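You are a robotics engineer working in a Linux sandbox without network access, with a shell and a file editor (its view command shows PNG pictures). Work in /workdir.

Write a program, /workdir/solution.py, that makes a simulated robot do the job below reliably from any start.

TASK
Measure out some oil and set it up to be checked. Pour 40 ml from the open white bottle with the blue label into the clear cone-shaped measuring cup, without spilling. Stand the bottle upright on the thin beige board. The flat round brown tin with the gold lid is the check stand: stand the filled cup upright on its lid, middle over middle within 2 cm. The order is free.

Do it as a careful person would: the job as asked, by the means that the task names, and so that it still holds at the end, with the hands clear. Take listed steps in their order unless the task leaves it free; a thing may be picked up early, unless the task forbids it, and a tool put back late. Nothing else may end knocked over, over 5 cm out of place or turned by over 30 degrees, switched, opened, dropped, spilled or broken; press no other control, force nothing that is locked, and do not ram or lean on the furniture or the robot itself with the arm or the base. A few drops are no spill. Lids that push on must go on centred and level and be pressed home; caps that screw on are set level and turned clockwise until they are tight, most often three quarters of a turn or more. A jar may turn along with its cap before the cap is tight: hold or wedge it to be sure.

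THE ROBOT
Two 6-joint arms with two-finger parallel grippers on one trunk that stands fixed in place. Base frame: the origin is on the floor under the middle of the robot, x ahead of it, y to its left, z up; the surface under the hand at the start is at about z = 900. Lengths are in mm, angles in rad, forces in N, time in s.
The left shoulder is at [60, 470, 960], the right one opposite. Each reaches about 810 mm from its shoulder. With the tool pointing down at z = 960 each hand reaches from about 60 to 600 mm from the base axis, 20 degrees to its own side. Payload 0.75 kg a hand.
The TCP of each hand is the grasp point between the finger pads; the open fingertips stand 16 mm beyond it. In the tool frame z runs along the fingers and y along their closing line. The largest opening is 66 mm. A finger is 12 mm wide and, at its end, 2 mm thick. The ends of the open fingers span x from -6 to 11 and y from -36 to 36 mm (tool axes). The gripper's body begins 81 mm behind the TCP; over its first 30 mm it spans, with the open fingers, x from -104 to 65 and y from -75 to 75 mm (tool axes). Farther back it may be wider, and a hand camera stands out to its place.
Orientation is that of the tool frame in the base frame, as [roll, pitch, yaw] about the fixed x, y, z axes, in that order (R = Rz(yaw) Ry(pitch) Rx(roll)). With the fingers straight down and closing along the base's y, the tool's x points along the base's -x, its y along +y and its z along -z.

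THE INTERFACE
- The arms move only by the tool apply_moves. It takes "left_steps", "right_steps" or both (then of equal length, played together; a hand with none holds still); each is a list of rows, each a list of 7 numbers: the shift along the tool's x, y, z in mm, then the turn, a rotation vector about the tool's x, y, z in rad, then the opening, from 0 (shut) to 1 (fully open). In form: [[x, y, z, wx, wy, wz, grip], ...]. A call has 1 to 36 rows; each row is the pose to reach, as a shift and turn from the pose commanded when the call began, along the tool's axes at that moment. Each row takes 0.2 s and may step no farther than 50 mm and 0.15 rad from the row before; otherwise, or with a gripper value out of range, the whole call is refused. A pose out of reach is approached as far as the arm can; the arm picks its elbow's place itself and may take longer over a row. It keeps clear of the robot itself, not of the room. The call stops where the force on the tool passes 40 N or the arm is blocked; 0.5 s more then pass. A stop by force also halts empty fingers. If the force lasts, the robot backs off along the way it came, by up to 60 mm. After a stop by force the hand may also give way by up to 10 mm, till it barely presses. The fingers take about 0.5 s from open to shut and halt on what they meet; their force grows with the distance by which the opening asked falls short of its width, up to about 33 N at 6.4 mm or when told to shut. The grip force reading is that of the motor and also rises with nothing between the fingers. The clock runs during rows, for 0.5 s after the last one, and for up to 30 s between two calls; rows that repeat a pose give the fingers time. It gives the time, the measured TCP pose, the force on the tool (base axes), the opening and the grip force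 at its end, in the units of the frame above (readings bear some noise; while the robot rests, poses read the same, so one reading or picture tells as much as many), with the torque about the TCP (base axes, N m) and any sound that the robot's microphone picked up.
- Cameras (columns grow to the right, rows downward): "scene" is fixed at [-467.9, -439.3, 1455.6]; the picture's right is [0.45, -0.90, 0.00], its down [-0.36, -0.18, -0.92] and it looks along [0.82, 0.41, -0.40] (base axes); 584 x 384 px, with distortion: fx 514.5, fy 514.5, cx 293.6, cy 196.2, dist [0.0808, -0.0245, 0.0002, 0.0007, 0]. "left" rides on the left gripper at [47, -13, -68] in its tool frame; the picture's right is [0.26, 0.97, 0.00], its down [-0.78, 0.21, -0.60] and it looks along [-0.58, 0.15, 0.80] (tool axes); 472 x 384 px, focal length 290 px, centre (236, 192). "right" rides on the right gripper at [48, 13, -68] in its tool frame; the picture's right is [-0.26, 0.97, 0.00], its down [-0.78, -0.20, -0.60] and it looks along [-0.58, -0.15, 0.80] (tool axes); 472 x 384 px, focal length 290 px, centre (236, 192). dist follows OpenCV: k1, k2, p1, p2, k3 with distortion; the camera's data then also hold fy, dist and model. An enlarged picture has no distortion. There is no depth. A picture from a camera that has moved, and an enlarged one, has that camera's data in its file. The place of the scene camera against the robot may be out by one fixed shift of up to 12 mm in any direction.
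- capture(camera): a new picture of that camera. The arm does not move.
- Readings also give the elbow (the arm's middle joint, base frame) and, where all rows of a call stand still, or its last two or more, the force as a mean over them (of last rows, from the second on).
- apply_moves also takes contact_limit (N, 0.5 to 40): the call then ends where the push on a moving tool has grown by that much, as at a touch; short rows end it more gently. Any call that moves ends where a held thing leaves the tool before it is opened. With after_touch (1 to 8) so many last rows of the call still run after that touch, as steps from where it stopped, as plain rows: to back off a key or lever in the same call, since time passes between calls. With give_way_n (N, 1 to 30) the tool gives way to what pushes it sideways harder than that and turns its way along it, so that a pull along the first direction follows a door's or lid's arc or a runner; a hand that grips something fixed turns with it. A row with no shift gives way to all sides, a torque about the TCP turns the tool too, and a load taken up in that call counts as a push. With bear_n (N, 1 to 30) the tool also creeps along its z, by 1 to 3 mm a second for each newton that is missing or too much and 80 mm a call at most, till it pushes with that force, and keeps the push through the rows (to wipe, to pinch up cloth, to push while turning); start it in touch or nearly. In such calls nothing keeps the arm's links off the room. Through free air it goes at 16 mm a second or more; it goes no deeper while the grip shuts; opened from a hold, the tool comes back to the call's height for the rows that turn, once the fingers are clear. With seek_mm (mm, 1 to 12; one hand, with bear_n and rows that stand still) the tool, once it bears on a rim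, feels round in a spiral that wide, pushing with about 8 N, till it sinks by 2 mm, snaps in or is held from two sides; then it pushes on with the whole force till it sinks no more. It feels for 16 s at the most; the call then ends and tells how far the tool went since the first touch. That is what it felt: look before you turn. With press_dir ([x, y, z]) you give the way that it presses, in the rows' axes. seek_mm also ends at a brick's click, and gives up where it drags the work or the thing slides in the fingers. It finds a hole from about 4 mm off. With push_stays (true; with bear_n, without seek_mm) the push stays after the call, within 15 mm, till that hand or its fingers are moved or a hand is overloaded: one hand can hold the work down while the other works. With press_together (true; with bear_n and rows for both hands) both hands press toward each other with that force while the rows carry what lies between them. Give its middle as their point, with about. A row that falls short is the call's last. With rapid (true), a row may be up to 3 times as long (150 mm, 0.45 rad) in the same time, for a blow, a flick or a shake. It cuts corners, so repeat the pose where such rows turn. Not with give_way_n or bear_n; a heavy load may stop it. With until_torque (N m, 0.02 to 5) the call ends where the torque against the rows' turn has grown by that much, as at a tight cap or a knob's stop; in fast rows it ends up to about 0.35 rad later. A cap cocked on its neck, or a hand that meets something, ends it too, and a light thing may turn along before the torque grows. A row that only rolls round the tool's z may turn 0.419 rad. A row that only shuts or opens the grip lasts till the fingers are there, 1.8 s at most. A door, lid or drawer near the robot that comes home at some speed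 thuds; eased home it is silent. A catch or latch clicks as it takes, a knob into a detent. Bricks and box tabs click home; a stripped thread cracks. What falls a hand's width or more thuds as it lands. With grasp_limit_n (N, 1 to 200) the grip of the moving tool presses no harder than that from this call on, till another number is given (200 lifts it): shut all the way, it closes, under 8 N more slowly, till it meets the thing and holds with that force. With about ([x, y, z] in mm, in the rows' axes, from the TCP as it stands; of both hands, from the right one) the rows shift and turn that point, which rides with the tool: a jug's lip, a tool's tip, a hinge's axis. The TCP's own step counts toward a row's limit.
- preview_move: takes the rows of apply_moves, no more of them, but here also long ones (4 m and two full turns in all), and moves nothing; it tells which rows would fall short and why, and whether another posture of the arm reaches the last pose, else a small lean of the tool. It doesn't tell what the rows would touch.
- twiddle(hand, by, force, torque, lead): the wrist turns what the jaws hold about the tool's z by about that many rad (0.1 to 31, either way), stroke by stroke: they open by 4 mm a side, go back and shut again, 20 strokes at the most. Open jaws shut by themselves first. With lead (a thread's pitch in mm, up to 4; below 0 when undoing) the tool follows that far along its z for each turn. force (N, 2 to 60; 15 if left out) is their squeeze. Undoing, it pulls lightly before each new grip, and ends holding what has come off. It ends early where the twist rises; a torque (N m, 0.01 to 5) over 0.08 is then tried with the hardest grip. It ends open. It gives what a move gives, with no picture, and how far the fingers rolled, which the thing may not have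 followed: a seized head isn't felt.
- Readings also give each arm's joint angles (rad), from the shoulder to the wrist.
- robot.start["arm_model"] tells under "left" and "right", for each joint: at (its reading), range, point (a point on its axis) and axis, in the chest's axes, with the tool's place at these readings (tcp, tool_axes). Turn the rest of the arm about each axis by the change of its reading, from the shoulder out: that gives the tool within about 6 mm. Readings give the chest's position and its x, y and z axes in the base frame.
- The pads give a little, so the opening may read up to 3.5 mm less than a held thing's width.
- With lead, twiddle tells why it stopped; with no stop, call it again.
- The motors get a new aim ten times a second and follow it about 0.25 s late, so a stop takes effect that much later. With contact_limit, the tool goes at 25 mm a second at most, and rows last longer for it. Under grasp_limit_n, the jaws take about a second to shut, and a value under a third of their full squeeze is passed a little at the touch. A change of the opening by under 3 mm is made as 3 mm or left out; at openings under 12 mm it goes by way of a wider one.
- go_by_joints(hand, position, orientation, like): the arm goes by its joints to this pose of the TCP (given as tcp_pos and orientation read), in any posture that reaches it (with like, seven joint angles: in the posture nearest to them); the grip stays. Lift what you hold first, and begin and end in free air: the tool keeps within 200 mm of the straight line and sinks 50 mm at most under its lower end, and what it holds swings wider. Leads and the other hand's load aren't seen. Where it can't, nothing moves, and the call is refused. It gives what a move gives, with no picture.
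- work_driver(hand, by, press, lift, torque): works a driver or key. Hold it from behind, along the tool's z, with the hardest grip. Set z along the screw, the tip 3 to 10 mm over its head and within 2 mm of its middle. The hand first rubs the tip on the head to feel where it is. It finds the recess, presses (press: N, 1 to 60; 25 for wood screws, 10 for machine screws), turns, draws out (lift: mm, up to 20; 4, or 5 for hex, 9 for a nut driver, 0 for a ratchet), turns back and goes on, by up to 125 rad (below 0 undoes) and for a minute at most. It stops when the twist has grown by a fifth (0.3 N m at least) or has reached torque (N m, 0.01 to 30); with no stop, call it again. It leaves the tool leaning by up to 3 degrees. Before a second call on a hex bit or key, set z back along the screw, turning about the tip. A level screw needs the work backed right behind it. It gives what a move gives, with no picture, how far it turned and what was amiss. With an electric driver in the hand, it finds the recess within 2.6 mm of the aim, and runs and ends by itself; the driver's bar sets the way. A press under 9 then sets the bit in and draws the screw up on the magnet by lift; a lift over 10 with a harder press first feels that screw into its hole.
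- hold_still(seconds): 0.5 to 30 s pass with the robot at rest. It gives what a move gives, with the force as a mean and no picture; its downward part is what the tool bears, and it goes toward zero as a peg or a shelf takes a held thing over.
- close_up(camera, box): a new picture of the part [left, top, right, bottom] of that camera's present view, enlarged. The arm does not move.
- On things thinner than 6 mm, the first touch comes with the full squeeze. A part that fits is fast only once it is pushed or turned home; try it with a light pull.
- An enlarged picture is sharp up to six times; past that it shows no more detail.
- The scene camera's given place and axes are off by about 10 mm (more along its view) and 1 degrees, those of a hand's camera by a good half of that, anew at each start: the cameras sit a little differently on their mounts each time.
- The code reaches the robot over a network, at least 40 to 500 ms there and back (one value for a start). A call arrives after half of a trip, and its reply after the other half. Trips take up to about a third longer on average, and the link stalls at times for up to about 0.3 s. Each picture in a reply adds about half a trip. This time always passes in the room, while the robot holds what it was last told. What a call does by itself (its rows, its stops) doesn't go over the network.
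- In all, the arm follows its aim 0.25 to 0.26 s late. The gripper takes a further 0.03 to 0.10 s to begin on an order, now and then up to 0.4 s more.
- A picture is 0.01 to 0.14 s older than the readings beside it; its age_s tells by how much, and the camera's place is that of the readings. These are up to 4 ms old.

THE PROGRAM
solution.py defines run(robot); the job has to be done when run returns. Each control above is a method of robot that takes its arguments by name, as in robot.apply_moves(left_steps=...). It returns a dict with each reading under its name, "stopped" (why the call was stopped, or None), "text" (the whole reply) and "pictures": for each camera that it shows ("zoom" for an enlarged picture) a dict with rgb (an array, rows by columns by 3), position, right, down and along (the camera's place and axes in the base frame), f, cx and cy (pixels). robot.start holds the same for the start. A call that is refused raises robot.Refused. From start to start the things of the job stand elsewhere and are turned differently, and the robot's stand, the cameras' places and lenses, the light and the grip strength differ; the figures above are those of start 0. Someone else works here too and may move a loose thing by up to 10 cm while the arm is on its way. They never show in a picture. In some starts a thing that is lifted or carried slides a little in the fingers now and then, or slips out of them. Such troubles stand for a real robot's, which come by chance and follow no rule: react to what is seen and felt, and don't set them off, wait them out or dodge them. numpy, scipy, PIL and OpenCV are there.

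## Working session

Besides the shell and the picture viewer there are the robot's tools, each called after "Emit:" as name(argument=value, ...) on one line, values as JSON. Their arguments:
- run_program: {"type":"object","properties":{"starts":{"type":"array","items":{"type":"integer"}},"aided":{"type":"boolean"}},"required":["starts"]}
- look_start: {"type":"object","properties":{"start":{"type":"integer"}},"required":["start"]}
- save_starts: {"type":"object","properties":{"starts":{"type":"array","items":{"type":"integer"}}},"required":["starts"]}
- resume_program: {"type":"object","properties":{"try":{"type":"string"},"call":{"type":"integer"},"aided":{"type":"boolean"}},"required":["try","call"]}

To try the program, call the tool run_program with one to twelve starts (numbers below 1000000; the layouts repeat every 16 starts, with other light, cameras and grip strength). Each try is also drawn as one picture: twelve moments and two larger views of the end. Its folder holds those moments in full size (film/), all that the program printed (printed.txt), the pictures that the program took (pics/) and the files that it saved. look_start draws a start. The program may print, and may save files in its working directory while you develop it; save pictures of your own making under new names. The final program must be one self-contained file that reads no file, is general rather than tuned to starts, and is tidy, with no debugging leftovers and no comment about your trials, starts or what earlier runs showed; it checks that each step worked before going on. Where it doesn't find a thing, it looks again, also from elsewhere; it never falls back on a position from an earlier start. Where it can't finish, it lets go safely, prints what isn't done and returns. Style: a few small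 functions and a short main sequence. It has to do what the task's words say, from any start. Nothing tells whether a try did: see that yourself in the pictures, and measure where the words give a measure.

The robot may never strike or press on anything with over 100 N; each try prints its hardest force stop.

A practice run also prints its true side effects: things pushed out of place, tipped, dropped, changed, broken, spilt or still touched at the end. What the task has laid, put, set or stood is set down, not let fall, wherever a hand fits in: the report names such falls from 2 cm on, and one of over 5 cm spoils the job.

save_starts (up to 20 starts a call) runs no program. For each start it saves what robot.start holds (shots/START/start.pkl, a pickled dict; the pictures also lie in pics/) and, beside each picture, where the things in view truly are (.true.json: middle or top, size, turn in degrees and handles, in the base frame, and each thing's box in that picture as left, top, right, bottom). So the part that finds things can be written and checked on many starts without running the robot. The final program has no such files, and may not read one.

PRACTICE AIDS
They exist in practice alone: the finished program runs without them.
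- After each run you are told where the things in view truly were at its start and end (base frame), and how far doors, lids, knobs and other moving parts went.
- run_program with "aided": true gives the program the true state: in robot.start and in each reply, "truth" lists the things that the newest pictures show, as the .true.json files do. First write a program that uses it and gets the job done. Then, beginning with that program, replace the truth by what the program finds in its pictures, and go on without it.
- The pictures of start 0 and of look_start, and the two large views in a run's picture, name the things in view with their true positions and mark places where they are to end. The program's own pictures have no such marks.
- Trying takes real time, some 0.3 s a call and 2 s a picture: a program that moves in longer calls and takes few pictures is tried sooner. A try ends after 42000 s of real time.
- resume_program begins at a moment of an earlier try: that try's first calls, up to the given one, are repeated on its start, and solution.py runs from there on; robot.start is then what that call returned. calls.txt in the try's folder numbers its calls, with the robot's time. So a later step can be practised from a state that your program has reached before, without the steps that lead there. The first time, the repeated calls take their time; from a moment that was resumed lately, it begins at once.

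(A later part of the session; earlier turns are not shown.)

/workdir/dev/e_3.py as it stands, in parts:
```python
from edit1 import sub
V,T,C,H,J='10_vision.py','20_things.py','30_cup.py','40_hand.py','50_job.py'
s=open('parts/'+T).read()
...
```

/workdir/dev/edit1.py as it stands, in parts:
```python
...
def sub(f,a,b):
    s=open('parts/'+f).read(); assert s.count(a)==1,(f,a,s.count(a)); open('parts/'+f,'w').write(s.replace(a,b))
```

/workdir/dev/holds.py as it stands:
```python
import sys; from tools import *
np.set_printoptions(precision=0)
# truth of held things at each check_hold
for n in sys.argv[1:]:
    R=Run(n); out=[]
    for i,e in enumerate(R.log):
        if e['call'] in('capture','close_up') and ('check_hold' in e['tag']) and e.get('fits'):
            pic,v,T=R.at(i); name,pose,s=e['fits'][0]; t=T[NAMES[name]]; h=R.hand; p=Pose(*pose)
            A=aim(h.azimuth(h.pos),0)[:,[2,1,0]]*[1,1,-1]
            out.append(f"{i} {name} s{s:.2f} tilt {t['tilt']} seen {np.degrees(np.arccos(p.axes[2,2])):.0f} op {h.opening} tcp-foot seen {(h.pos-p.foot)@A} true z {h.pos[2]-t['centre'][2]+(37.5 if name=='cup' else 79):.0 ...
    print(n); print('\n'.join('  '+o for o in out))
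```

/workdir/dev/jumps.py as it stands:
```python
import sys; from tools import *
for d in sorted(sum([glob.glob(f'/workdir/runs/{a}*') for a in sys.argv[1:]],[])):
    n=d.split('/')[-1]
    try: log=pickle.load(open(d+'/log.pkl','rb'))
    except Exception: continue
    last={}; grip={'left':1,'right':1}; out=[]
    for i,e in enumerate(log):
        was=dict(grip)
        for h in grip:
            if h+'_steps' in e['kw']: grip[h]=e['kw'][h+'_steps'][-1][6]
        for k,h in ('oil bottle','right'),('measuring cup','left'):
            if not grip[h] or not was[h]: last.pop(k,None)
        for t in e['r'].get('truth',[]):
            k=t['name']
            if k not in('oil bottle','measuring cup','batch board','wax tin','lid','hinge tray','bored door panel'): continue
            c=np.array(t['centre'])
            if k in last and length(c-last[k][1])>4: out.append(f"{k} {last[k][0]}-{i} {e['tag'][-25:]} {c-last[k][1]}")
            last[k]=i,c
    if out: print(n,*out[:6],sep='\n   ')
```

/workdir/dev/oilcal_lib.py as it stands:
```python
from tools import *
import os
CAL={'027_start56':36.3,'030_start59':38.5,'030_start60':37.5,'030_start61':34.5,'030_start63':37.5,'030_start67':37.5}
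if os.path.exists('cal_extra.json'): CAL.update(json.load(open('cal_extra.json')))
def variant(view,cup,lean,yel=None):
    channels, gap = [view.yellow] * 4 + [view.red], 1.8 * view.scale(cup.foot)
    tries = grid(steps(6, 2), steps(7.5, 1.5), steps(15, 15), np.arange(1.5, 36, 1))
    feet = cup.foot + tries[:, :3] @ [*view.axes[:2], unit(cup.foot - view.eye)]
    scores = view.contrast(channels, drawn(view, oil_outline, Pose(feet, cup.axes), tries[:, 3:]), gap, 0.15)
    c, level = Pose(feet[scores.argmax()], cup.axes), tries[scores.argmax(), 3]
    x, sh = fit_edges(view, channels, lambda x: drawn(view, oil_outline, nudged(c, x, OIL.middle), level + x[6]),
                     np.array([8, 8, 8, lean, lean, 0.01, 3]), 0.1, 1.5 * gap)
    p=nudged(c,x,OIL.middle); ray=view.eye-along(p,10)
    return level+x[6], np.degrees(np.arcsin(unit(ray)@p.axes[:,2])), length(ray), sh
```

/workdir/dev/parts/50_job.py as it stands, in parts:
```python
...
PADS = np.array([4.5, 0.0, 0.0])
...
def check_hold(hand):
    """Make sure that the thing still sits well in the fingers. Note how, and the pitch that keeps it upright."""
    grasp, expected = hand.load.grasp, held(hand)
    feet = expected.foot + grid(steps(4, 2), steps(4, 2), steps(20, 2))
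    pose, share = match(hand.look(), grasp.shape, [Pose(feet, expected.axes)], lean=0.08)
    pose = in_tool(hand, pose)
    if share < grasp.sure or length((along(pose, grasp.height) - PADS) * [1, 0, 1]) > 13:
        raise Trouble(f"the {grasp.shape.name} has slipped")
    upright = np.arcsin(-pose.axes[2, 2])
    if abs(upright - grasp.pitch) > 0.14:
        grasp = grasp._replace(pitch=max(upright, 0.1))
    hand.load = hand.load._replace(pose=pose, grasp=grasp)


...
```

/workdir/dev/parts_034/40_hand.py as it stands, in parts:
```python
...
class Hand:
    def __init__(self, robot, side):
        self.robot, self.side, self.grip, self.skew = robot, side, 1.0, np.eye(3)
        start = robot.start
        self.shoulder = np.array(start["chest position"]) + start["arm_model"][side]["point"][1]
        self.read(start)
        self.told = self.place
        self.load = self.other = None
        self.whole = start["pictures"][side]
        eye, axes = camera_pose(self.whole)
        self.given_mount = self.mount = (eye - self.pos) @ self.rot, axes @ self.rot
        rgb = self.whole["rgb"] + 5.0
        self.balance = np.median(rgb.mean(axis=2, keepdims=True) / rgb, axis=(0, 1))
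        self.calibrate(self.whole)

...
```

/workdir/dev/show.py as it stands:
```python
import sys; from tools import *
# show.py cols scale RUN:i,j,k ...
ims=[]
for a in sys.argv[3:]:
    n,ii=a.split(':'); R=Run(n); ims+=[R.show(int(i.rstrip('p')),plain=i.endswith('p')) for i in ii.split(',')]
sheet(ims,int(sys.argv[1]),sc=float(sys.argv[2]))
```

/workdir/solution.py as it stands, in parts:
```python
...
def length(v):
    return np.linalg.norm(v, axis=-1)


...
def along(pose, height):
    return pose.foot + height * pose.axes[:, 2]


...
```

View /workdir/dev/v.png

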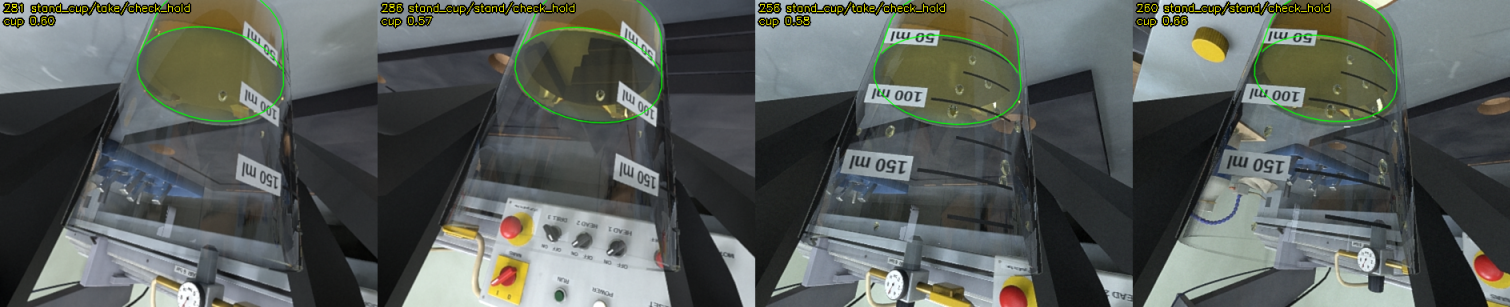

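```bash
cd /workdir/dev; python show.py 5 0.65 027_start54:234,239 027_start55:234 031_start62:271,276; python holds.py 027_start54 027_start55 031_start62 034_start79 034_start76| grep -v bottle
```

```text
027_start54
  234 cup s0.47 tilt 18 seen 2 op 60.5 tcp-foot seen [-2.  0. 46.] true z 44
  239 cup s0.38 tilt 23 seen 2 op 58.9 tcp-foot seen [ 5.  1. 33.] true z 33
  290 cup s0.84 tilt 0 seen 0 op 60.5 tcp-foot seen [ 3.  1. 43.] true z 38
  295 cup s0.78 tilt 0 seen 1 op 60.5 tcp-foot seen [ 2. -1. 43.] true z 38
027_start55
  234 cup s0.54 tilt 24 seen 3 op 61.1 tcp-foot seen [-4. -0. 48.] true z 44
  239 cup s0.66 tilt 19 seen 3 op 61.4 tcp-foot seen [-3. -1. 56.] true z 52
  288 cup s0.84 tilt 0 seen 1 op 60.4 tcp-foot seen [ 3. -0. 41.] true z 34
  293 cup s0.81 tilt 3 seen 1 op 59.4 tcp-foot seen [ 5.  0. 41.] true z 36
031_start62
  271 cup s0.61 tilt 1 seen 0 op 60.6 tcp-foot seen [ 6.  0. 41.] true z 43
  276 cup s0.56 tilt 0 seen 5 op 60.3 tcp-foot seen [10.  1. 41.] true z 45
  319 cup s0.66 tilt 0 seen 2 op 60.6 tcp-foot seen [ 6. -0. 43.] true z 45
034_start79
  281 cup s0.60 tilt 2 seen 1 op 60.2 tcp-foot seen [ 5.  2. 42.] true z 35
  286 cup s0.57 tilt 2 seen 1 op 60.2 tcp-foot seen [ 5.  1. 41.] true z 37
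034_start76
  256 cup s0.58 tilt 0 seen 1 op 59.6 tcp-foot seen [ 3.  1. 43.] true z 46
  260 cup s0.66 tilt 0 seen 1 op 59.6 tcp-foot seen [ 1.  0. 45.] true z 46
```

View /workdir/dev/v.png

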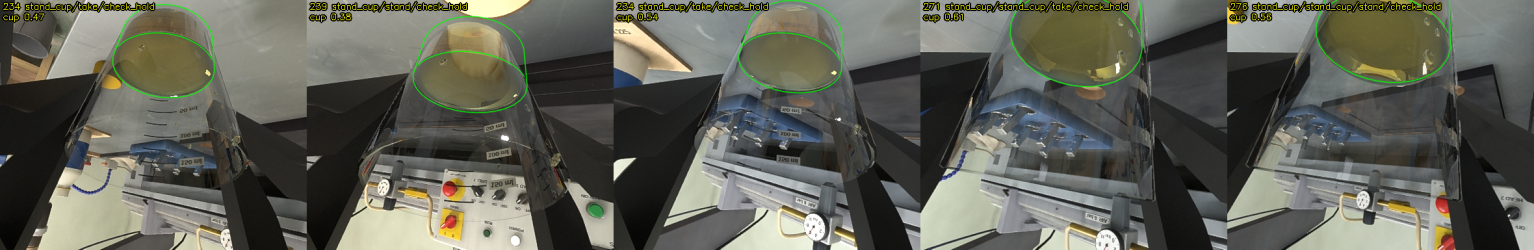

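```bash
cd /workdir/dev; python - <<'E'
from edit1 import sub
sub('50_job.py','''    if share < grasp.sure or length((along(pose, grasp.height) - PADS) * [1, 0, 1]) > 13:
        raise''','''    unclear = share < grasp.sure - 0.03 * hand.doubts  # if new grips look no better, tags or glare are in the way
    hand.doubts += unclear
    if unclear or length((along(pose, grasp.height) - PADS) * [1, 0, 1]) > 13:
        raise''')
sub('40_hand.py','''        self.load = self.other = None
''','''        self.load, self.other, self.doubts = None, None, 0
''')
E
./build.sh dev/spy.py; python -m py_compile ../solution.py && echo ok
```

```text
ok
```

Emit:
run_program(starts=[80,97,82,83,84,85,86,87,88,93], aided=true)

```text
start 80: the program ran to its end; ended at 344 s after 276 calls; force stops 0; side effects: none; picture: runs/035_start80/film.png
truly, at the start (base frame, mm): oil bottle middle [431.0, -173.0, 979.0], turned -139.0 degrees; measuring cup middle [458.0, -52.0, 938.0], turned -107.0 degrees; batch board middle [297.0, -383.0, 903.0], turned 90.0 degrees; wax tin middle [356.0, 172.0, 914.0], turned -110.0 degrees; lid middle [300.0, -130.0, 908.0], turned -90.0 degrees; hinge arm middle [547.0, -329.0, 940.0], turned to -0.0 degrees (shut 0.0, open 100.0); cup hinge middle [565.0, -328.0, 910.0], turned -88.0 degrees; hinge arm middle [547.0, -411.0, 940.0], turned to -0.0 degrees (shut 0.0, open 100.0); door panel middle [644.0, 328.0, 963.0], turned -90.0 degrees; hinge arm middle [625.0, -329.0, 940.0], turned to -0.0 degrees (shut 0.0, open 100.0); door panel middle [644.0, 331.0, 945.0], turned -91.0 degrees; cup hinge middle [565.0, -412.0, 910.0], turned -93.0 degrees; door panel middle [645.0, 337.0, 927.0], turned -89.0 degrees
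truly, at the end (base frame, mm): oil bottle middle [298.0, -385.0, 985.0], turned -157.0 degrees; measuring cup middle [351.0, 167.0, 966.0], turned -100.0 degrees; batch board middle [297.0, -383.0, 903.0], turned 90.0 degrees; wax tin middle [356.0, 172.0, 914.0], turned -110.0 degrees; lid middle [300.0, -130.0, 908.0], turned -90.0 degrees; door panel middle [644.0, 328.0, 963.0], turned -90.0 degrees; door panel middle [644.0, 331.0, 945.0], turned -91.0 degrees; door panel middle [645.0, 337.0, 927.0], turned -89.0 degrees; door panel middle [645.0, 340.0, 909.0], turned -90.0 degrees; bored door panel middle [640.0, -65.0, 909.0], turned -89.0 degrees
truly, parts that move: hinge arm turns from 0 (shut) to 100 (open) degrees: -0 at the start, -0 to -0 on the way, -0 at the end; hinge arm turns from 0 (shut) to 100 (open) degrees: -0 at the start, -0 to -0 on the way, -0 at the end; hinge arm turns from 0 (shut) to 100 (open) degrees: -0 at the start, -0 to -0 on the way, -0 at the end; drill bit turns from 0 (shut) to 360 (open) degrees: 0 at the start, 0 to 0 on the way, 0 at the end; drill head slides from 0 (shut) to 192 (open) mm: -0 at the start, -0 to -0 on the way, -0 at the end; hinge arm turns from 0 (shut) to 100 (open) degrees: -0 at the start, -0 to -0 on the way, -0 at the end; second boring head slides from 0 (shut) to 192 (open) mm: -0 at the start, -0 to -0 on the way, -0 at the end; hinge arm turns from 0 (shut) to 100 (open) degrees: -0 at the start, -0 to -0 on the way, -0 at the end
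175 The cup holds 40 ml.
223 The bottle stands on the board, 2 mm from its middle.
276 The cup stands on the tin, 7 mm from its middle.

start 97: the program ran to its end; ended at 275 s after 277 calls; force stops 0; side effects: none; picture: runs/035_start97/film.png
truly, at the start (base frame, mm): oil bottle middle [428.0, -139.0, 979.0], turned -135.0 degrees; measuring cup middle [393.0, -36.0, 938.0], turned -120.0 degrees; batch board middle [332.0, -409.0, 903.0], turned 63.0 degrees; wax tin middle [365.0, 156.0, 914.0], turned -15.0 degrees; lid middle [300.0, -130.0, 908.0], turned -90.0 degrees; hinge arm middle [547.0, -329.0, 940.0], turned to -0.0 degrees (shut 0.0, open 100.0); cup hinge middle [565.0, -328.0, 910.0], turned -88.0 degrees; hinge arm middle [547.0, -411.0, 940.0], turned to -0.0 degrees (shut 0.0, open 100.0); door panel middle [644.0, 328.0, 963.0], turned -90.0 degrees; hinge arm middle [625.0, -329.0, 940.0], turned to -0.0 degrees (shut 0.0, open 100.0); door panel middle [644.0, 331.0, 945.0], turned -91.0 degrees; cup hinge middle [565.0, -412.0, 910.0], turned -93.0 degrees; door panel middle [645.0, 337.0, 927.0], turned -89.0 degrees
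truly, at the end (base frame, mm): oil bottle middle [334.0, -407.0, 985.0], turned -179.0 degrees; measuring cup middle [363.0, 161.0, 966.0], turned -106.0 degrees; batch board middle [332.0, -409.0, 903.0], turned 63.0 degrees; wax tin middle [365.0, 156.0, 914.0], turned -15.0 degrees; lid middle [300.0, -130.0, 908.0], turned -90.0 degrees; door panel middle [644.0, 328.0, 963.0], turned -90.0 degrees; door panel middle [644.0, 331.0, 945.0], turned -91.0 degrees; bored door panel middle [640.0, -65.0, 909.0], turned -89.0 degrees; door panel middle [645.0, 337.0, 927.0], turned -89.0 degrees; door panel middle [645.0, 340.0, 909.0], turned -90.0 degrees
truly, parts that move: hinge arm turns from 0 (shut) to 100 (open) degrees: -0 at the start, -0 to -0 on the way, -0 at the end; hinge arm turns from 0 (shut) to 100 (open) degrees: -0 at the start, -0 to -0 on the way, -0 at the end; hinge arm turns from 0 (shut) to 100 (open) degrees: -0 at the start, -0 to -0 on the way, -0 at the end; hinge arm turns from 0 (shut) to 100 (open) degrees: -0 at the start, -0 to -0 on the way, -0 at the end; hinge arm turns from 0 (shut) to 100 (open) degrees: -0 at the start, -0 to -0 on the way, -0 at the end; air valve lever turns from 0 (shut) to 90 (open) degrees: 90 at the start, 90 to 90 on the way, 90 at the end; emergency stop button slides from 0 (shut) to 12 (open) mm: 0 at the start, 0 to 0 on the way, 0 at the end; mains switch turns from 0 (shut) to 90 (open) degrees: 90 at the start, 90 to 90 on the way, 90 at the end
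177 The cup holds 40 ml.
204 The bottle stands on the board, 2 mm from its middle.
277 The cup stands on the tin, 5 mm from its middle.

start 82: the program ran to its end; ended at 291 s after 289 calls; force stops 0; side effects: none; picture: runs/035_start82/film.png
truly, at the start (base frame, mm): oil bottle middle [389.0, -113.0, 979.0], turned -142.0 degrees; measuring cup middle [296.0, 20.0, 938.0], turned -26.0 degrees; batch board middle [404.0, -356.0, 903.0], turned 100.0 degrees; wax tin middle [417.0, 285.0, 914.0], turned 27.0 degrees; lid middle [300.0, -80.0, 908.0], turned -90.0 degrees; door panel middle [644.0, 378.0, 963.0], turned -90.0 degrees; door panel middle [644.0, 381.0, 945.0], turned -91.0 degrees; hinge arm middle [547.0, -279.0, 940.0], turned to -0.0 degrees (shut 0.0, open 100.0); door panel middle [645.0, 387.0, 927.0], turned -89.0 degrees; door panel middle [645.0, 390.0, 909.0], turned -90.0 degrees; cup hinge middle [565.0, -278.0, 910.0], turned -88.0 degrees; hinge arm middle [547.0, -361.0, 940.0], turned to -0.0 degrees (shut 0.0, open 100.0)
truly, at the end (base frame, mm): oil bottle middle [400.0, -357.0, 985.0], turned -173.0 degrees; measuring cup middle [413.0, 284.0, 966.0], turned 1.0 degrees; batch board middle [404.0, -356.0, 903.0], turned 100.0 degrees; wax tin middle [417.0, 285.0, 914.0], turned 27.0 degrees; lid middle [300.0, -80.0, 908.0], turned -90.0 degrees; door panel middle [644.0, 378.0, 963.0], turned -90.0 degrees; door panel middle [644.0, 381.0, 945.0], turned -91.0 degrees; door panel middle [645.0, 387.0, 927.0], turned -89.0 degrees; door panel middle [645.0, 390.0, 909.0], turned -90.0 degrees; bored door panel middle [640.0, -15.0, 909.0], turned -89.0 degrees; hinge arm middle [547.0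, -279.0, 940.0], turned to -0.0 degrees (shut 0.0, open 100.0)
truly, parts that move: hinge arm turns from 0 (shut) to 100 (open) degrees: -0 at the start, -0 to -0 on the way, -0 at the end; hinge arm turns from 0 (shut) to 100 (open) degrees: -0 at the start, -0 to -0 on the way, -0 at the end; drill bit turns from 0 (shut) to 360 (open) degrees: 0 at the start, 0 to 0 on the way, 0 at the end; drill head slides from 0 (shut) to 192 (open) mm: -0 at the start, -0 to -0 on the way, -0 at the end; hinge arm turns from 0 (shut) to 100 (open) degrees: -0 at the start, -0 to -0 on the way, -0 at the end; hinge arm turns from 0 (shut) to 100 (open) degrees: -0 at the start, -0 to -0 on the way, -0 at the end; hinge arm turns from 0 (shut) to 100 (open) degrees: -0 at the start, -0 to -0 on the way, -0 at the end; air valve lever turns from 0 (shut) to 90 (open) degrees: 90 at the start, 90 to 90 on the way, 90 at the end
178 The cup holds 39 ml.
227 The bottle stands on the board, 5 mm from its middle.
289 The cup stands on the tin, 8 mm from its middle.

start 83: the program ran to its end; ended at 215 s after 264 calls; force stops 0; side effects: none; picture: runs/035_start83/film.png
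truly, at the start (base frame, mm): oil bottle middle [468.0, -79.0, 979.0], turned 35.0 degrees; measuring cup middle [428.0, 58.0, 938.0], turned 98.0 degrees; batch board middle [304.0, -324.0, 903.0], turned -56.0 degrees; wax tin middle [306.0, 75.0, 914.0], turned 144.0 degrees; lid middle [300.0, -130.0, 908.0], turned -90.0 degrees; second boring head middle [394.0, 809.0, 1290.0], slid to -0.0 (shut 0.0, open 192.0); door panel middle [644.0, 328.0, 963.0], turned -90.0 degrees; hinge arm middle [547.0, -329.0, 940.0], turned to -0.0 degrees (shut 0.0, open 100.0); door panel middle [644.0, 331.0, 945.0], turned -91.0 degrees; door panel middle [645.0, 337.0, 927.0], turned -89.0 degrees
truly, at the end (base frame, mm): oil bottle middle [299.0, -324.0, 985.0], turned 38.0 degrees; measuring cup middle [303.0, 74.0, 966.0], turned 91.0 degrees; batch board middle [304.0, -324.0, 903.0], turned -56.0 degrees; wax tin middle [306.0, 75.0, 914.0], turned 144.0 degrees; lid middle [300.0, -130.0, 908.0], turned -90.0 degrees; hinge arm middle [547.0, -329.0, 940.0], turned to -0.0 degrees (shut 0.0, open 100.0)
truly, parts that move: second boring head slides from 0 (shut) to 192 (open) mm: -0 at the start, -0 to -0 on the way, -0 at the end; hinge arm turns from 0 (shut) to 100 (open) degrees: -0 at the start, -0 to -0 on the way, -0 at the end; hinge arm turns from 0 (shut) to 100 (open) degrees: -0 at the start, -0 to -0 on the way, -0 at the end; drill bit turns from 0 (shut) to 360 (open) degrees: 0 at the start, 0 to 0 on the way, 0 at the end; drill head slides from 0 (shut) to 192 (open) mm: -0 at the start, -0 to -0 on the way, -0 at the end; hinge arm turns from 0 (shut) to 100 (open) degrees: -0 at the start, -0 to -0 on the way, -0 at the end; third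 depth wheel turns from 0 (shut) to 180 (open) degrees: 180 at the start, 180 to 180 on the way, 180 at the end; hinge arm turns from 0 (shut) to 100 (open) degrees: -0 at the start, -0 to -0 on the way, -0 at the end
161 The cup holds 39 ml.
208 The bottle stands on the board, 5 mm from its middle.
264 The cup stands on the tin, 3 mm from its middle.

start 84: the program ran to its end; ended at 207 s after 245 calls; force stops 0; side effects: none; picture: runs/035_start84/film.png
truly, at the start (base frame, mm): oil bottle middle [431.0, -175.0, 979.0], turned -69.0 degrees; measuring cup middle [439.0, -41.0, 938.0], turned 84.0 degrees; batch board middle [358.0, -307.0, 903.0], turned 88.0 degrees; wax tin middle [407.0, 131.0, 914.0], turned 90.0 degrees; lid middle [300.0, -130.0, 908.0], turned -90.0 degrees; hinge arm middle [547.0, -329.0, 940.0], turned to -0.0 degrees (shut 0.0, open 100.0); hinge arm middle [547.0, -411.0, 940.0], turned to -0.0 degrees (shut 0.0, open 100.0); cup hinge middle [565.0, -328.0, 910.0], turned -88.0 degrees; door panel middle [644.0, 328.0, 963.0], turned -90.0 degrees; hinge arm middle [625.0, -329.0, 940.0], turned to -0.0 degrees (shut 0.0, open 100.0); cup hinge middle [565.0, -412.0, 910.0], turned -93.0 degrees; door panel middle [644.0, 331.0, 945.0], turned -91.0 degrees; door panel middle [645.0, 337.0, 927.0], turned -89.0 degrees
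truly, at the end (base frame, mm): oil bottle middle [358.0, -311.0, 985.0], turned -81.0 degrees; measuring cup middle [410.0, 136.0, 966.0], turned 90.0 degrees; batch board middle [358.0, -307.0, 903.0], turned 88.0 degrees; wax tin middle [407.0, 131.0, 914.0], turned 90.0 degrees; lid middle [300.0, -130.0, 908.0], turned -90.0 degrees; door panel middle [644.0, 328.0, 963.0], turned -90.0 degrees; door panel middle [644.0, 331.0, 945.0], turned -91.0 degrees; door panel middle [645.0, 337.0, 927.0], turned -89.0 degrees; door panel middle [645.0, 340.0, 909.0], turned -90.0 degrees; hinge arm middle [547.0, -329.0, 940.0], turned to -0.0 degrees (shut 0.0, open 100.0); bored door panel middle [640.0, -65.0, 909.0], turned -89.0 degrees; cup hinge middle [565.0, -328.0, 910.0], turned -88.0 degrees; first head switch middle [799.0, 175.0, 1085.0], turned to 90.0 degrees (shut 0.0, open 90.0)
truly, parts that move: hinge arm turns from 0 (shut) to 100 (open) degrees: -0 at the start, -0 to -0 on the way, -0 at the end; hinge arm turns from 0 (shut) to 100 (open) degrees: -0 at the start, -0 to -0 on the way, -0 at the end; hinge arm turns from 0 (shut) to 100 (open) degrees: -0 at the start, -0 to -0 on the way, -0 at the end; drill bit turns from 0 (shut) to 360 (open) degrees: 0 at the start, 0 to 0 on the way, 0 at the end; drill head slides from 0 (shut) to 192 (open) mm: -0 at the start, -0 to -0 on the way, -0 at the end; hinge arm turns from 0 (shut) to 100 (open) degrees: -0 at the start, -0 to -0 on the way, -0 at the end; hinge arm turns from 0 (shut) to 100 (open) degrees: -0 at the start, -0 to -0 on the way, -0 at the end; hinge arm turns from 0 (shut) to 100 (open) degrees: -0 at the start, -0 to -0 on the way, -0 at the end
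160 The cup holds 40 ml.
188 The bottle stands on the board, 6 mm from its middle.
245 The cup stands on the tin, 5 mm from its middle.

start 85: the program ran to its end; ended at 253 s after 285 calls; force stops 0; side effects: none; picture: runs/035_start85/film.png
truly, at the start (base frame, mm): oil bottle middle [432.0, -154.0, 979.0], turned -121.0 degrees; measuring cup middle [516.0, -38.0, 938.0], turned 117.0 degrees; batch board middle [425.0, -341.0, 903.0], turned 26.0 degrees; wax tin middle [363.0, 110.0, 914.0], turned 84.0 degrees; lid middle [350.0, -130.0, 908.0], turned -90.0 degrees; hinge arm middle [597.0, -329.0, 940.0], turned to -0.0 degrees (shut 0.0, open 100.0); cup hinge middle [615.0, -328.0, 910.0], turned -88.0 degrees; hinge arm middle [597.0, -411.0, 940.0], turned to -0.0 degrees (shut 0.0, open 100.0)
truly, at the end (base frame, mm): oil bottle middle [425.0, -340.0, 985.0], turned -137.0 degrees; measuring cup middle [365.0, 113.0, 966.0], turned 114.0 degrees; batch board middle [425.0, -341.0, 903.0], turned 26.0 degrees; wax tin middle [363.0, 110.0, 914.0], turned 84.0 degrees; lid middle [350.0, -130.0, 908.0], turned -90.0 degrees; door panel middle [694.0, 328.0, 963.0], turned -90.0 degrees
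truly, parts that move: hinge arm turns from 0 (shut) to 100 (open) degrees: -0 at the start, -0 to -0 on the way, -0 at the end; hinge arm turns from 0 (shut) to 100 (open) degrees: -0 at the start, -0 to -0 on the way, -0 at the end; hinge arm turns from 0 (shut) to 100 (open) degrees: -0 at the start, -0 to -0 on the way, -0 at the end; hinge arm turns from 0 (shut) to 100 (open) degrees: -0 at the start, -0 to -0 on the way, -0 at the end; hinge arm turns from 0 (shut) to 100 (open) degrees: -0 at the start, -0 to -0 on the way, -0 at the end; hinge arm turns from 0 (shut) to 100 (open) degrees: -0 at the start, -0 to -0 on the way, -0 at the end; air valve lever turns from 0 (shut) to 90 (open) degrees: 90 at the start, 90 to 90 on the way, 90 at the end; gauge needle turns from 0 (shut) to 270 (open) degrees: 162 at the start, 162 to 162 on the way, 162 at the end
177 The cup holds 40 ml.
228 The bottle stands on the board, 2 mm from its middle.
285 The cup stands on the tin, 4 mm from its middle.

start 86: the program ran to its end; ended at 365 s after 288 calls; force stops 0; side effects: none; picture: runs/035_start86/film.png
truly, at the start (base frame, mm): oil bottle middle [425.0, -138.0, 979.0], turned 103.0 degrees; measuring cup middle [292.0, -17.0, 938.0], turned 63.0 degrees; batch board middle [361.0, -437.0, 903.0], turned 166.0 degrees; wax tin middle [373.0, 211.0, 914.0], turned -143.0 degrees; lid middle [300.0, -130.0, 908.0], turned -90.0 degrees; hinge arm middle [547.0, -329.0, 940.0], turned to -0.0 degrees (shut 0.0, open 100.0); hinge arm middle [547.0, -411.0, 940.0], turned to -0.0 degrees (shut 0.0, open 100.0); cup hinge middle [565.0, -328.0, 910.0], turned -88.0 degrees; door panel middle [644.0, 328.0, 963.0], turned -90.0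 degrees; hinge arm middle [625.0, -329.0, 940.0], turned to -0.0 degrees (shut 0.0, open 100.0); door panel middle [644.0, 331.0, 945.0], turned -91.0 degrees; cup hinge middle [565.0, -412.0, 910.0], turned -93.0 degrees; door panel middle [645.0, 337.0, 927.0], turned -89.0 degrees
truly, at the end (base frame, mm): oil bottle middle [363.0, -434.0, 985.0], turned 67.0 degrees; measuring cup middle [377.0, 210.0, 966.0], turned 88.0 degrees; batch board middle [361.0, -437.0, 903.0], turned 166.0 degrees; wax tin middle [373.0, 211.0, 914.0], turned -143.0 degrees; lid middle [300.0, -130.0, 908.0], turned -90.0 degrees; door panel middle [644.0, 328.0, 963.0], turned -90.0 degrees; door panel middle [644.0, 331.0, 945.0], turned -91.0 degrees; door panel middle [645.0, 337.0, 927.0], turned -89.0 degrees; door panel middle [645.0, 340.0, 909.0], turned -90.0 degrees; bored door panel middle [640.0, -65.0, 909.0], turned -89.0 degrees
truly, parts that move: hinge arm turns from 0 (shut) to 100 (open) degrees: -0 at the start, -0 to -0 on the way, -0 at the end; hinge arm turns from 0 (shut) to 100 (open) degrees: -0 at the start, -0 to -0 on the way, -0 at the end; hinge arm turns from 0 (shut) to 100 (open) degrees: -0 at the start, -0 to -0 on the way, -0 at the end; hinge arm turns from 0 (shut) to 100 (open) degrees: -0 at the start, -0 to -0 on the way, -0 at the end; hinge arm turns from 0 (shut) to 100 (open) degrees: -0 at the start, -0 to -0 on the way, -0 at the end; air valve lever turns from 0 (shut) to 90 (open) degrees: 90 at the start, 90 to 90 on the way, 90 at the end; emergency stop button slides from 0 (shut) to 12 (open) mm: 0 at the start, 0 to 0 on the way, 0 at the end; hinge arm turns from 0 (shut) to 100 (open) degrees: -0 at the start, -0 to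 -0 on the way, -0 at the end
168 The cup holds 40 ml.
211 The bottle stands on the board, 2 mm from its middle.
288 The cup stands on the tin, 4 mm from its middle.

start 87: the program ran to its end; ended at 320 s after 250 calls; force stops 0; side effects: none; picture: runs/035_start87/film.png
truly, at the start (base frame, mm): oil bottle middle [400.0, -190.0, 979.0], turned -90.0 degrees; measuring cup middle [425.0, -99.0, 938.0], turned 46.0 degrees; batch board middle [367.0, -330.0, 903.0], turned 59.0 degrees; wax tin middle [369.0, 212.0, 914.0], turned 40.0 degrees; lid middle [300.0, -130.0, 908.0], turned -90.0 degrees; hinge arm middle [547.0, -329.0, 940.0], turned to -0.0 degrees (shut 0.0, open 100.0); hinge arm middle [547.0, -411.0, 940.0], turned to -0.0 degrees (shut 0.0, open 100.0); cup hinge middle [565.0, -328.0, 910.0], turned -88.0 degrees; door panel middle [644.0, 328.0, 963.0], turned -90.0 degrees; hinge arm middle [625.0, -329.0, 940.0], turned to -0.0 degrees (shut 0.0, open 100.0); door panel middle [644.0, 331.0, 945.0], turned -91.0 degrees; cup hinge middle [565.0, -412.0, 910.0], turned -93.0 degrees; door panel middle [645.0, 337.0, 927.0], turned -89.0 degrees
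truly, at the end (base frame, mm): oil bottle middle [365.0, -327.0, 985.0], turned -102.0 degrees; measuring cup middle [364.0, 213.0, 966.0], turned 63.0 degrees; batch board middle [367.0, -330.0, 903.0], turned 59.0 degrees; wax tin middle [369.0, 212.0, 914.0], turned 40.0 degrees; lid middle [300.0, -130.0, 908.0], turned -90.0 degrees; door panel middle [644.0, 328.0, 963.0], turned -90.0 degrees; door panel middle [644.0, 331.0, 945.0], turned -91.0 degrees; door panel middle [645.0, 337.0, 927.0], turned -89.0 degrees; door panel middle [645.0, 340.0, 909.0], turned -90.0 degrees; bored door panel middle [640.0, -65.0, 909.0], turned -89.0 degrees
truly, parts that move: hinge arm turns from 0 (shut) to 100 (open) degrees: -0 at the start, -0 to -0 on the way, -0 at the end; hinge arm turns from 0 (shut) to 100 (open) degrees: -0 at the start, -0 to -0 on the way, -0 at the end; hinge arm turns from 0 (shut) to 100 (open) degrees: -0 at the start, -0 to -0 on the way, -0 at the end; drill bit turns from 0 (shut) to 360 (open) degrees: 0 at the start, 0 to 0 on the way, 0 at the end; drill head slides from 0 (shut) to 192 (open) mm: -0 at the start, -0 to -0 on the way, -0 at the end; hinge arm turns from 0 (shut) to 100 (open) degrees: -0 at the start, -0 to -0 on the way, -0 at the end; third depth wheel turns from 0 (shut) to 180 (open) degrees: 180 at the start, 180 to 180 on the way, 180 at the end; hinge arm turns from 0 (shut) to 100 (open) degrees: -0 at the start, -0 to -0 on the way, -0 at the end
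167 The cup holds 40 ml.
192 The bottle stands on the board, 2 mm from its middle.
250 The cup stands on the tin, 5 mm from its middle.

start 88: the program ran to its end; ended at 417 s after 296 calls; force stops 0; side effects: none; picture: runs/035_start88/film.png
truly, at the start (base frame, mm): oil bottle middle [396.0, -99.0, 979.0], turned -154.0 degrees; measuring cup middle [426.0, -8.0, 938.0], turned 94.0 degrees; batch board middle [399.0, -359.0, 903.0], turned 150.0 degrees; wax tin middle [325.0, 125.0, 914.0], turned -46.0 degrees; lid middle [300.0, -130.0, 908.0], turned -90.0 degrees; second cup bit middle [396.0, 809.0, 1102.0], turned to 0.0 degrees (shut 0.0, open 360.0); second boring head middle [394.0, 809.0, 1290.0], slid to -0.0 (shut 0.0, open 192.0); hinge arm middle [547.0, -329.0, 940.0], turned to -0.0 degrees (shut 0.0, open 100.0); second depth wheel middle [350.0, 809.0, 1398.0], turned to 180.0 degrees (shut 0.0, open 180.0); cup hinge middle [565.0, -328.0, 910.0], turned -88.0 degrees; hinge arm middle [547.0, -411.0, 940.0], turned to -0.0 degrees (shut 0.0, open 100.0); door panel middle [644.0, 328.0, 963.0], turned -90.0 degrees; hinge arm middle [625.0, -329.0, 940.0], turned to -0.0 degrees (shut 0.0, open 100.0); door panel middle [644.0, 331.0, 945.0], turned -91.0 degrees; cup hinge middle [565.0, -412.0, 910.0], turned -93.0 degrees; door panel middle [645.0, 337.0, 927.0], turned -89.0 degrees
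truly, at the end (base frame, mm): oil bottle middle [404.0, -355.0, 985.0], turned 175.0 degrees; measuring cup middle [408.0, 98.0, 966.0], turned 100.0 degrees; batch board middle [399.0, -359.0, 903.0], turned 150.0 degrees; wax tin middle [403.0, 95.0, 914.0], turned -47.0 degrees; lid middle [300.0, -130.0, 908.0], turned -90.0 degrees; door panel middle [644.0, 328.0, 963.0], turned -90.0 degrees; door panel middle [644.0, 331.0, 945.0], turned -91.0 degrees; door panel middle [645.0, 337.0, 927.0], turned -89.0 degrees; door panel middle [645.0, 340.0, 909.0], turned -90.0 degrees; bored door panel middle [640.0, -65.0, 909.0], turned -89.0 degrees; second head switch middle [799.0, 115.0, 1085.0], turned to 90.0 degrees (shut 0.0, open 90.0)
truly, parts that move: second cup bit turns from 0 (shut) to 360 (open) degrees: 0 at the start, 0 to 0 on the way, 0 at the end; second boring head slides from 0 (shut) to 192 (open) mm: -0 at the start, -0 to -0 on the way, -0 at the end; hinge arm turns from 0 (shut) to 100 (open) degrees: -0 at the start, -0 to -0 on the way, -0 at the end; second depth wheel turns from 0 (shut) to 180 (open) degrees: 180 at the start, 180 to 180 on the way, 180 at the end; hinge arm turns from 0 (shut) to 100 (open) degrees: -0 at the start, -0 to -0 on the way, -0 at the end; hinge arm turns from 0 (shut) to 100 (open) degrees: -0 at the start, -0 to -0 on the way, -0 at the end; hinge arm turns from 0 (shut) to 100 (open) degrees: -0 at the start, -0 to -0 on the way, -0 at the end; hinge arm turns from 0 (shut) to 100 (open) degrees: -0 at the start, -0 to -0 on the way, -0 at the end
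180 The cup holds 40 ml.
247 The bottle stands on the board, 6 mm from its middle.
296 The cup stands on the tin, 6 mm from its middle.

start 93: the program ran to its end; ended at 438 s after 337 calls; force stops 0; side effects: none; picture: runs/035_start93/film.png
truly, at the start (base frame, mm): oil bottle middle [301.0, -227.0, 979.0], turned -46.0 degrees; measuring cup middle [299.0, -51.0, 938.0], turned -35.0 degrees; batch board middle [374.0, -354.0, 903.0], turned 168.0 degrees; wax tin middle [355.0, 156.0, 914.0], turned 56.0 degrees; lid middle [300.0, -130.0, 908.0], turned -90.0 degrees; hinge arm middle [547.0, -329.0, 940.0], turned to -0.0 degrees (shut 0.0, open 100.0); cup hinge middle [565.0, -328.0, 910.0], turned -88.0 degrees; hinge arm middle [547.0, -411.0, 940.0], turned to -0.0 degrees (shut 0.0, open 100.0); hinge arm middle [625.0, -329.0, 940.0], turned to -0.0 degrees (shut 0.0, open 100.0); door panel middle [644.0, 328.0, 963.0], turned -90.0 degrees; cup hinge middle [565.0, -412.0, 910.0], turned -93.0 degrees; door panel middle [644.0, 331.0, 945.0], turned -91.0 degrees; door panel middle [645.0, 337.0, 927.0], turned -89.0 degrees
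truly, at the end (base frame, mm): oil bottle middle [366.0, -353.0, 985.0], turned -79.0 degrees; measuring cup middle [357.0, 158.0, 966.0], turned -18.0 degrees; batch board middle [374.0, -354.0, 903.0], turned 168.0 degrees; wax tin middle [355.0, 156.0, 914.0], turned 56.0 degrees; lid middle [300.0, -130.0, 908.0], turned -90.0 degrees; door panel middle [644.0, 328.0, 963.0], turned -90.0 degrees; door panel middle [644.0, 331.0, 945.0], turned -91.0 degrees; door panel middle [645.0, 337.0, 927.0], turned -89.0 degrees; bored door panel middle [640.0, -65.0, 909.0], turned -89.0 degrees; hinge arm middle [547.0, -329.0, 940.0], turned to -0.0 degrees (shut 0.0, open 100.0); door panel middle [645.0, 340.0, 909.0], turned -90.0 degrees
truly, parts that move: hinge arm turns from 0 (shut) to 100 (open) degrees: -0 at the start, -0 to -0 on the way, -0 at the end; hinge arm turns from 0 (shut) to 100 (open) degrees: -0 at the start, -0 to -0 on the way, -0 at the end; hinge arm turns from 0 (shut) to 100 (open) degrees: -0 at the start, -0 to -0 on the way, -0 at the end; hinge arm turns from 0 (shut) to 100 (open) degrees: -0 at the start, -0 to -0 on the way, -0 at the end; hinge arm turns from 0 (shut) to 100 (open) degrees: -0 at the start, -0 to -0 on the way, -0 at the end; hinge arm turns from 0 (shut) to 100 (open) degrees: -0 at the start, -0 to -0 on the way, -0 at the end; air valve lever turns from 0 (shut) to 90 (open) degrees: 90 at the start, 90 to 90 on the way, 90 at the end; gauge needle turns from 0 (shut) to 270 (open) degrees: 162 at the start, 162 to 162 on the way, 162 at the end
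38 Trouble: the bottle has slipped out of the fingers.
67 Trouble: the bottle has slipped.
73 SHORT let_go/release/go ["right hand out of reach, approached as far as the arm can: row 1 (row 1: the arm can't take that pose from this posture; short by "]
236 The cup holds 40 ml.
278 The bottle stands on the board, 8 mm from its middle.
337 The cup stands on the tin, 3 mm from its middle.
```

```bash
cd /workdir/dev; python jumps.py 035 2>&1 | cut -c1-220 | head -20; python depth.py 035 2>&1 | cut -c1-200 | head -24; python depth.py 034 2>&1 | cut -c1-200 | head -14
```

```text
035_start83
   oil bottle 205-206 d_bottle/stand/release/go [-5. -3.  0.]
035_start88
   wax tin 253-254 stand_cup/take/go [ 27. -10.   0.]
   wax tin 254-255 stand_cup/take/sight [ 51. -20.   0.]
035_start93
   oil bottle 40-41 let_go/release [  6. -26.  -3.]
   oil bottle 70-71 let_go/release [-5. -1.  1.]
   oil bottle 71-72 let_go/release/go [-31.  10.  -2.]
035_80 yaw   30 oil-cup dist  -5 elev -1.0 sh 0.78 true [  5.   4. 121.] true-seen [ 2.  2. -0.]
035_82 yaw  122 oil-cup dist  -3 elev -0.3 sh 0.94 true [ -2.   3. 130.] true-seen [-4.  3.  1.]
035_85 yaw -109 oil-cup dist  12 elev  0.8 sh 0.91 true [ -3.   4. 125.] true-seen [-6.  2.  4.]
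035_86 yaw -145 oil-cup dist   4 elev  0.5 sh 0.93 true [ -1.   2. 132.] true-seen [-4. -0.  3.]
035_87 yaw -171 oil-cup dist  -1 elev  0.2 sh 0.90 true [  4.   6. 127.] true-seen [ 2.  3. -2.]
035_88 yaw -130 oil-cup dist   4 elev  0.3 sh 0.90 true [  0.   8. 124.] true-seen [-3.  6.  1.]
035_93 yaw  122 oil-cup dist   1 elev -0.1 sh 0.88 true [ -4.   5. 128.] true-seen [-7.  1.  3.]
035_97 yaw   25 oil-cup dist   7 elev  0.5 sh 0.78 true [  7.   0. 122.] true-seen [ 4. -4. -2.]
[  2.2   0.8   4.  126.   -1.9   1.5   0.8] [5.1 3.9 2.3 3.6 3.9 2.6 2.2]
034_73 yaw -177 oil-cup dist   0 elev  0.3 sh 0.94 true [  4.   4. 120.] true-seen [ 0.  2. -1.]
034_74 yaw  -95 oil-cup dist -13 elev -1.6 sh 0.96 true [  7.   1. 120.] true-seen [ 5.  1. -3.]
034_76 yaw   12 oil-cup dist   2 elev -1.3 sh 0.87 true [  1.   3. 121.] true-seen [-0.  1. -0.]
034_78 yaw  -61 oil-cup dist  -1 elev -0.6 sh 0.76 true [  4.   4. 127.] true-seen [ 0.  1. -1.]
034_79 yaw  -29 oil-cup dist   7 elev  0.9 sh 0.90 true [  1.   1. 117.] true-seen [-1.  1.  0.]
034_91 yaw  133 oil-cup dist   7 elev  0.6 sh 0.94 true [  3.   5. 126.] true-seen [-2.  2.  2.]
[  0.4   3.5   3.1 121.9   0.4   1.6  -0.4] [6.7 2.2 1.6 3.6 2.  0.6 1.4]
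```

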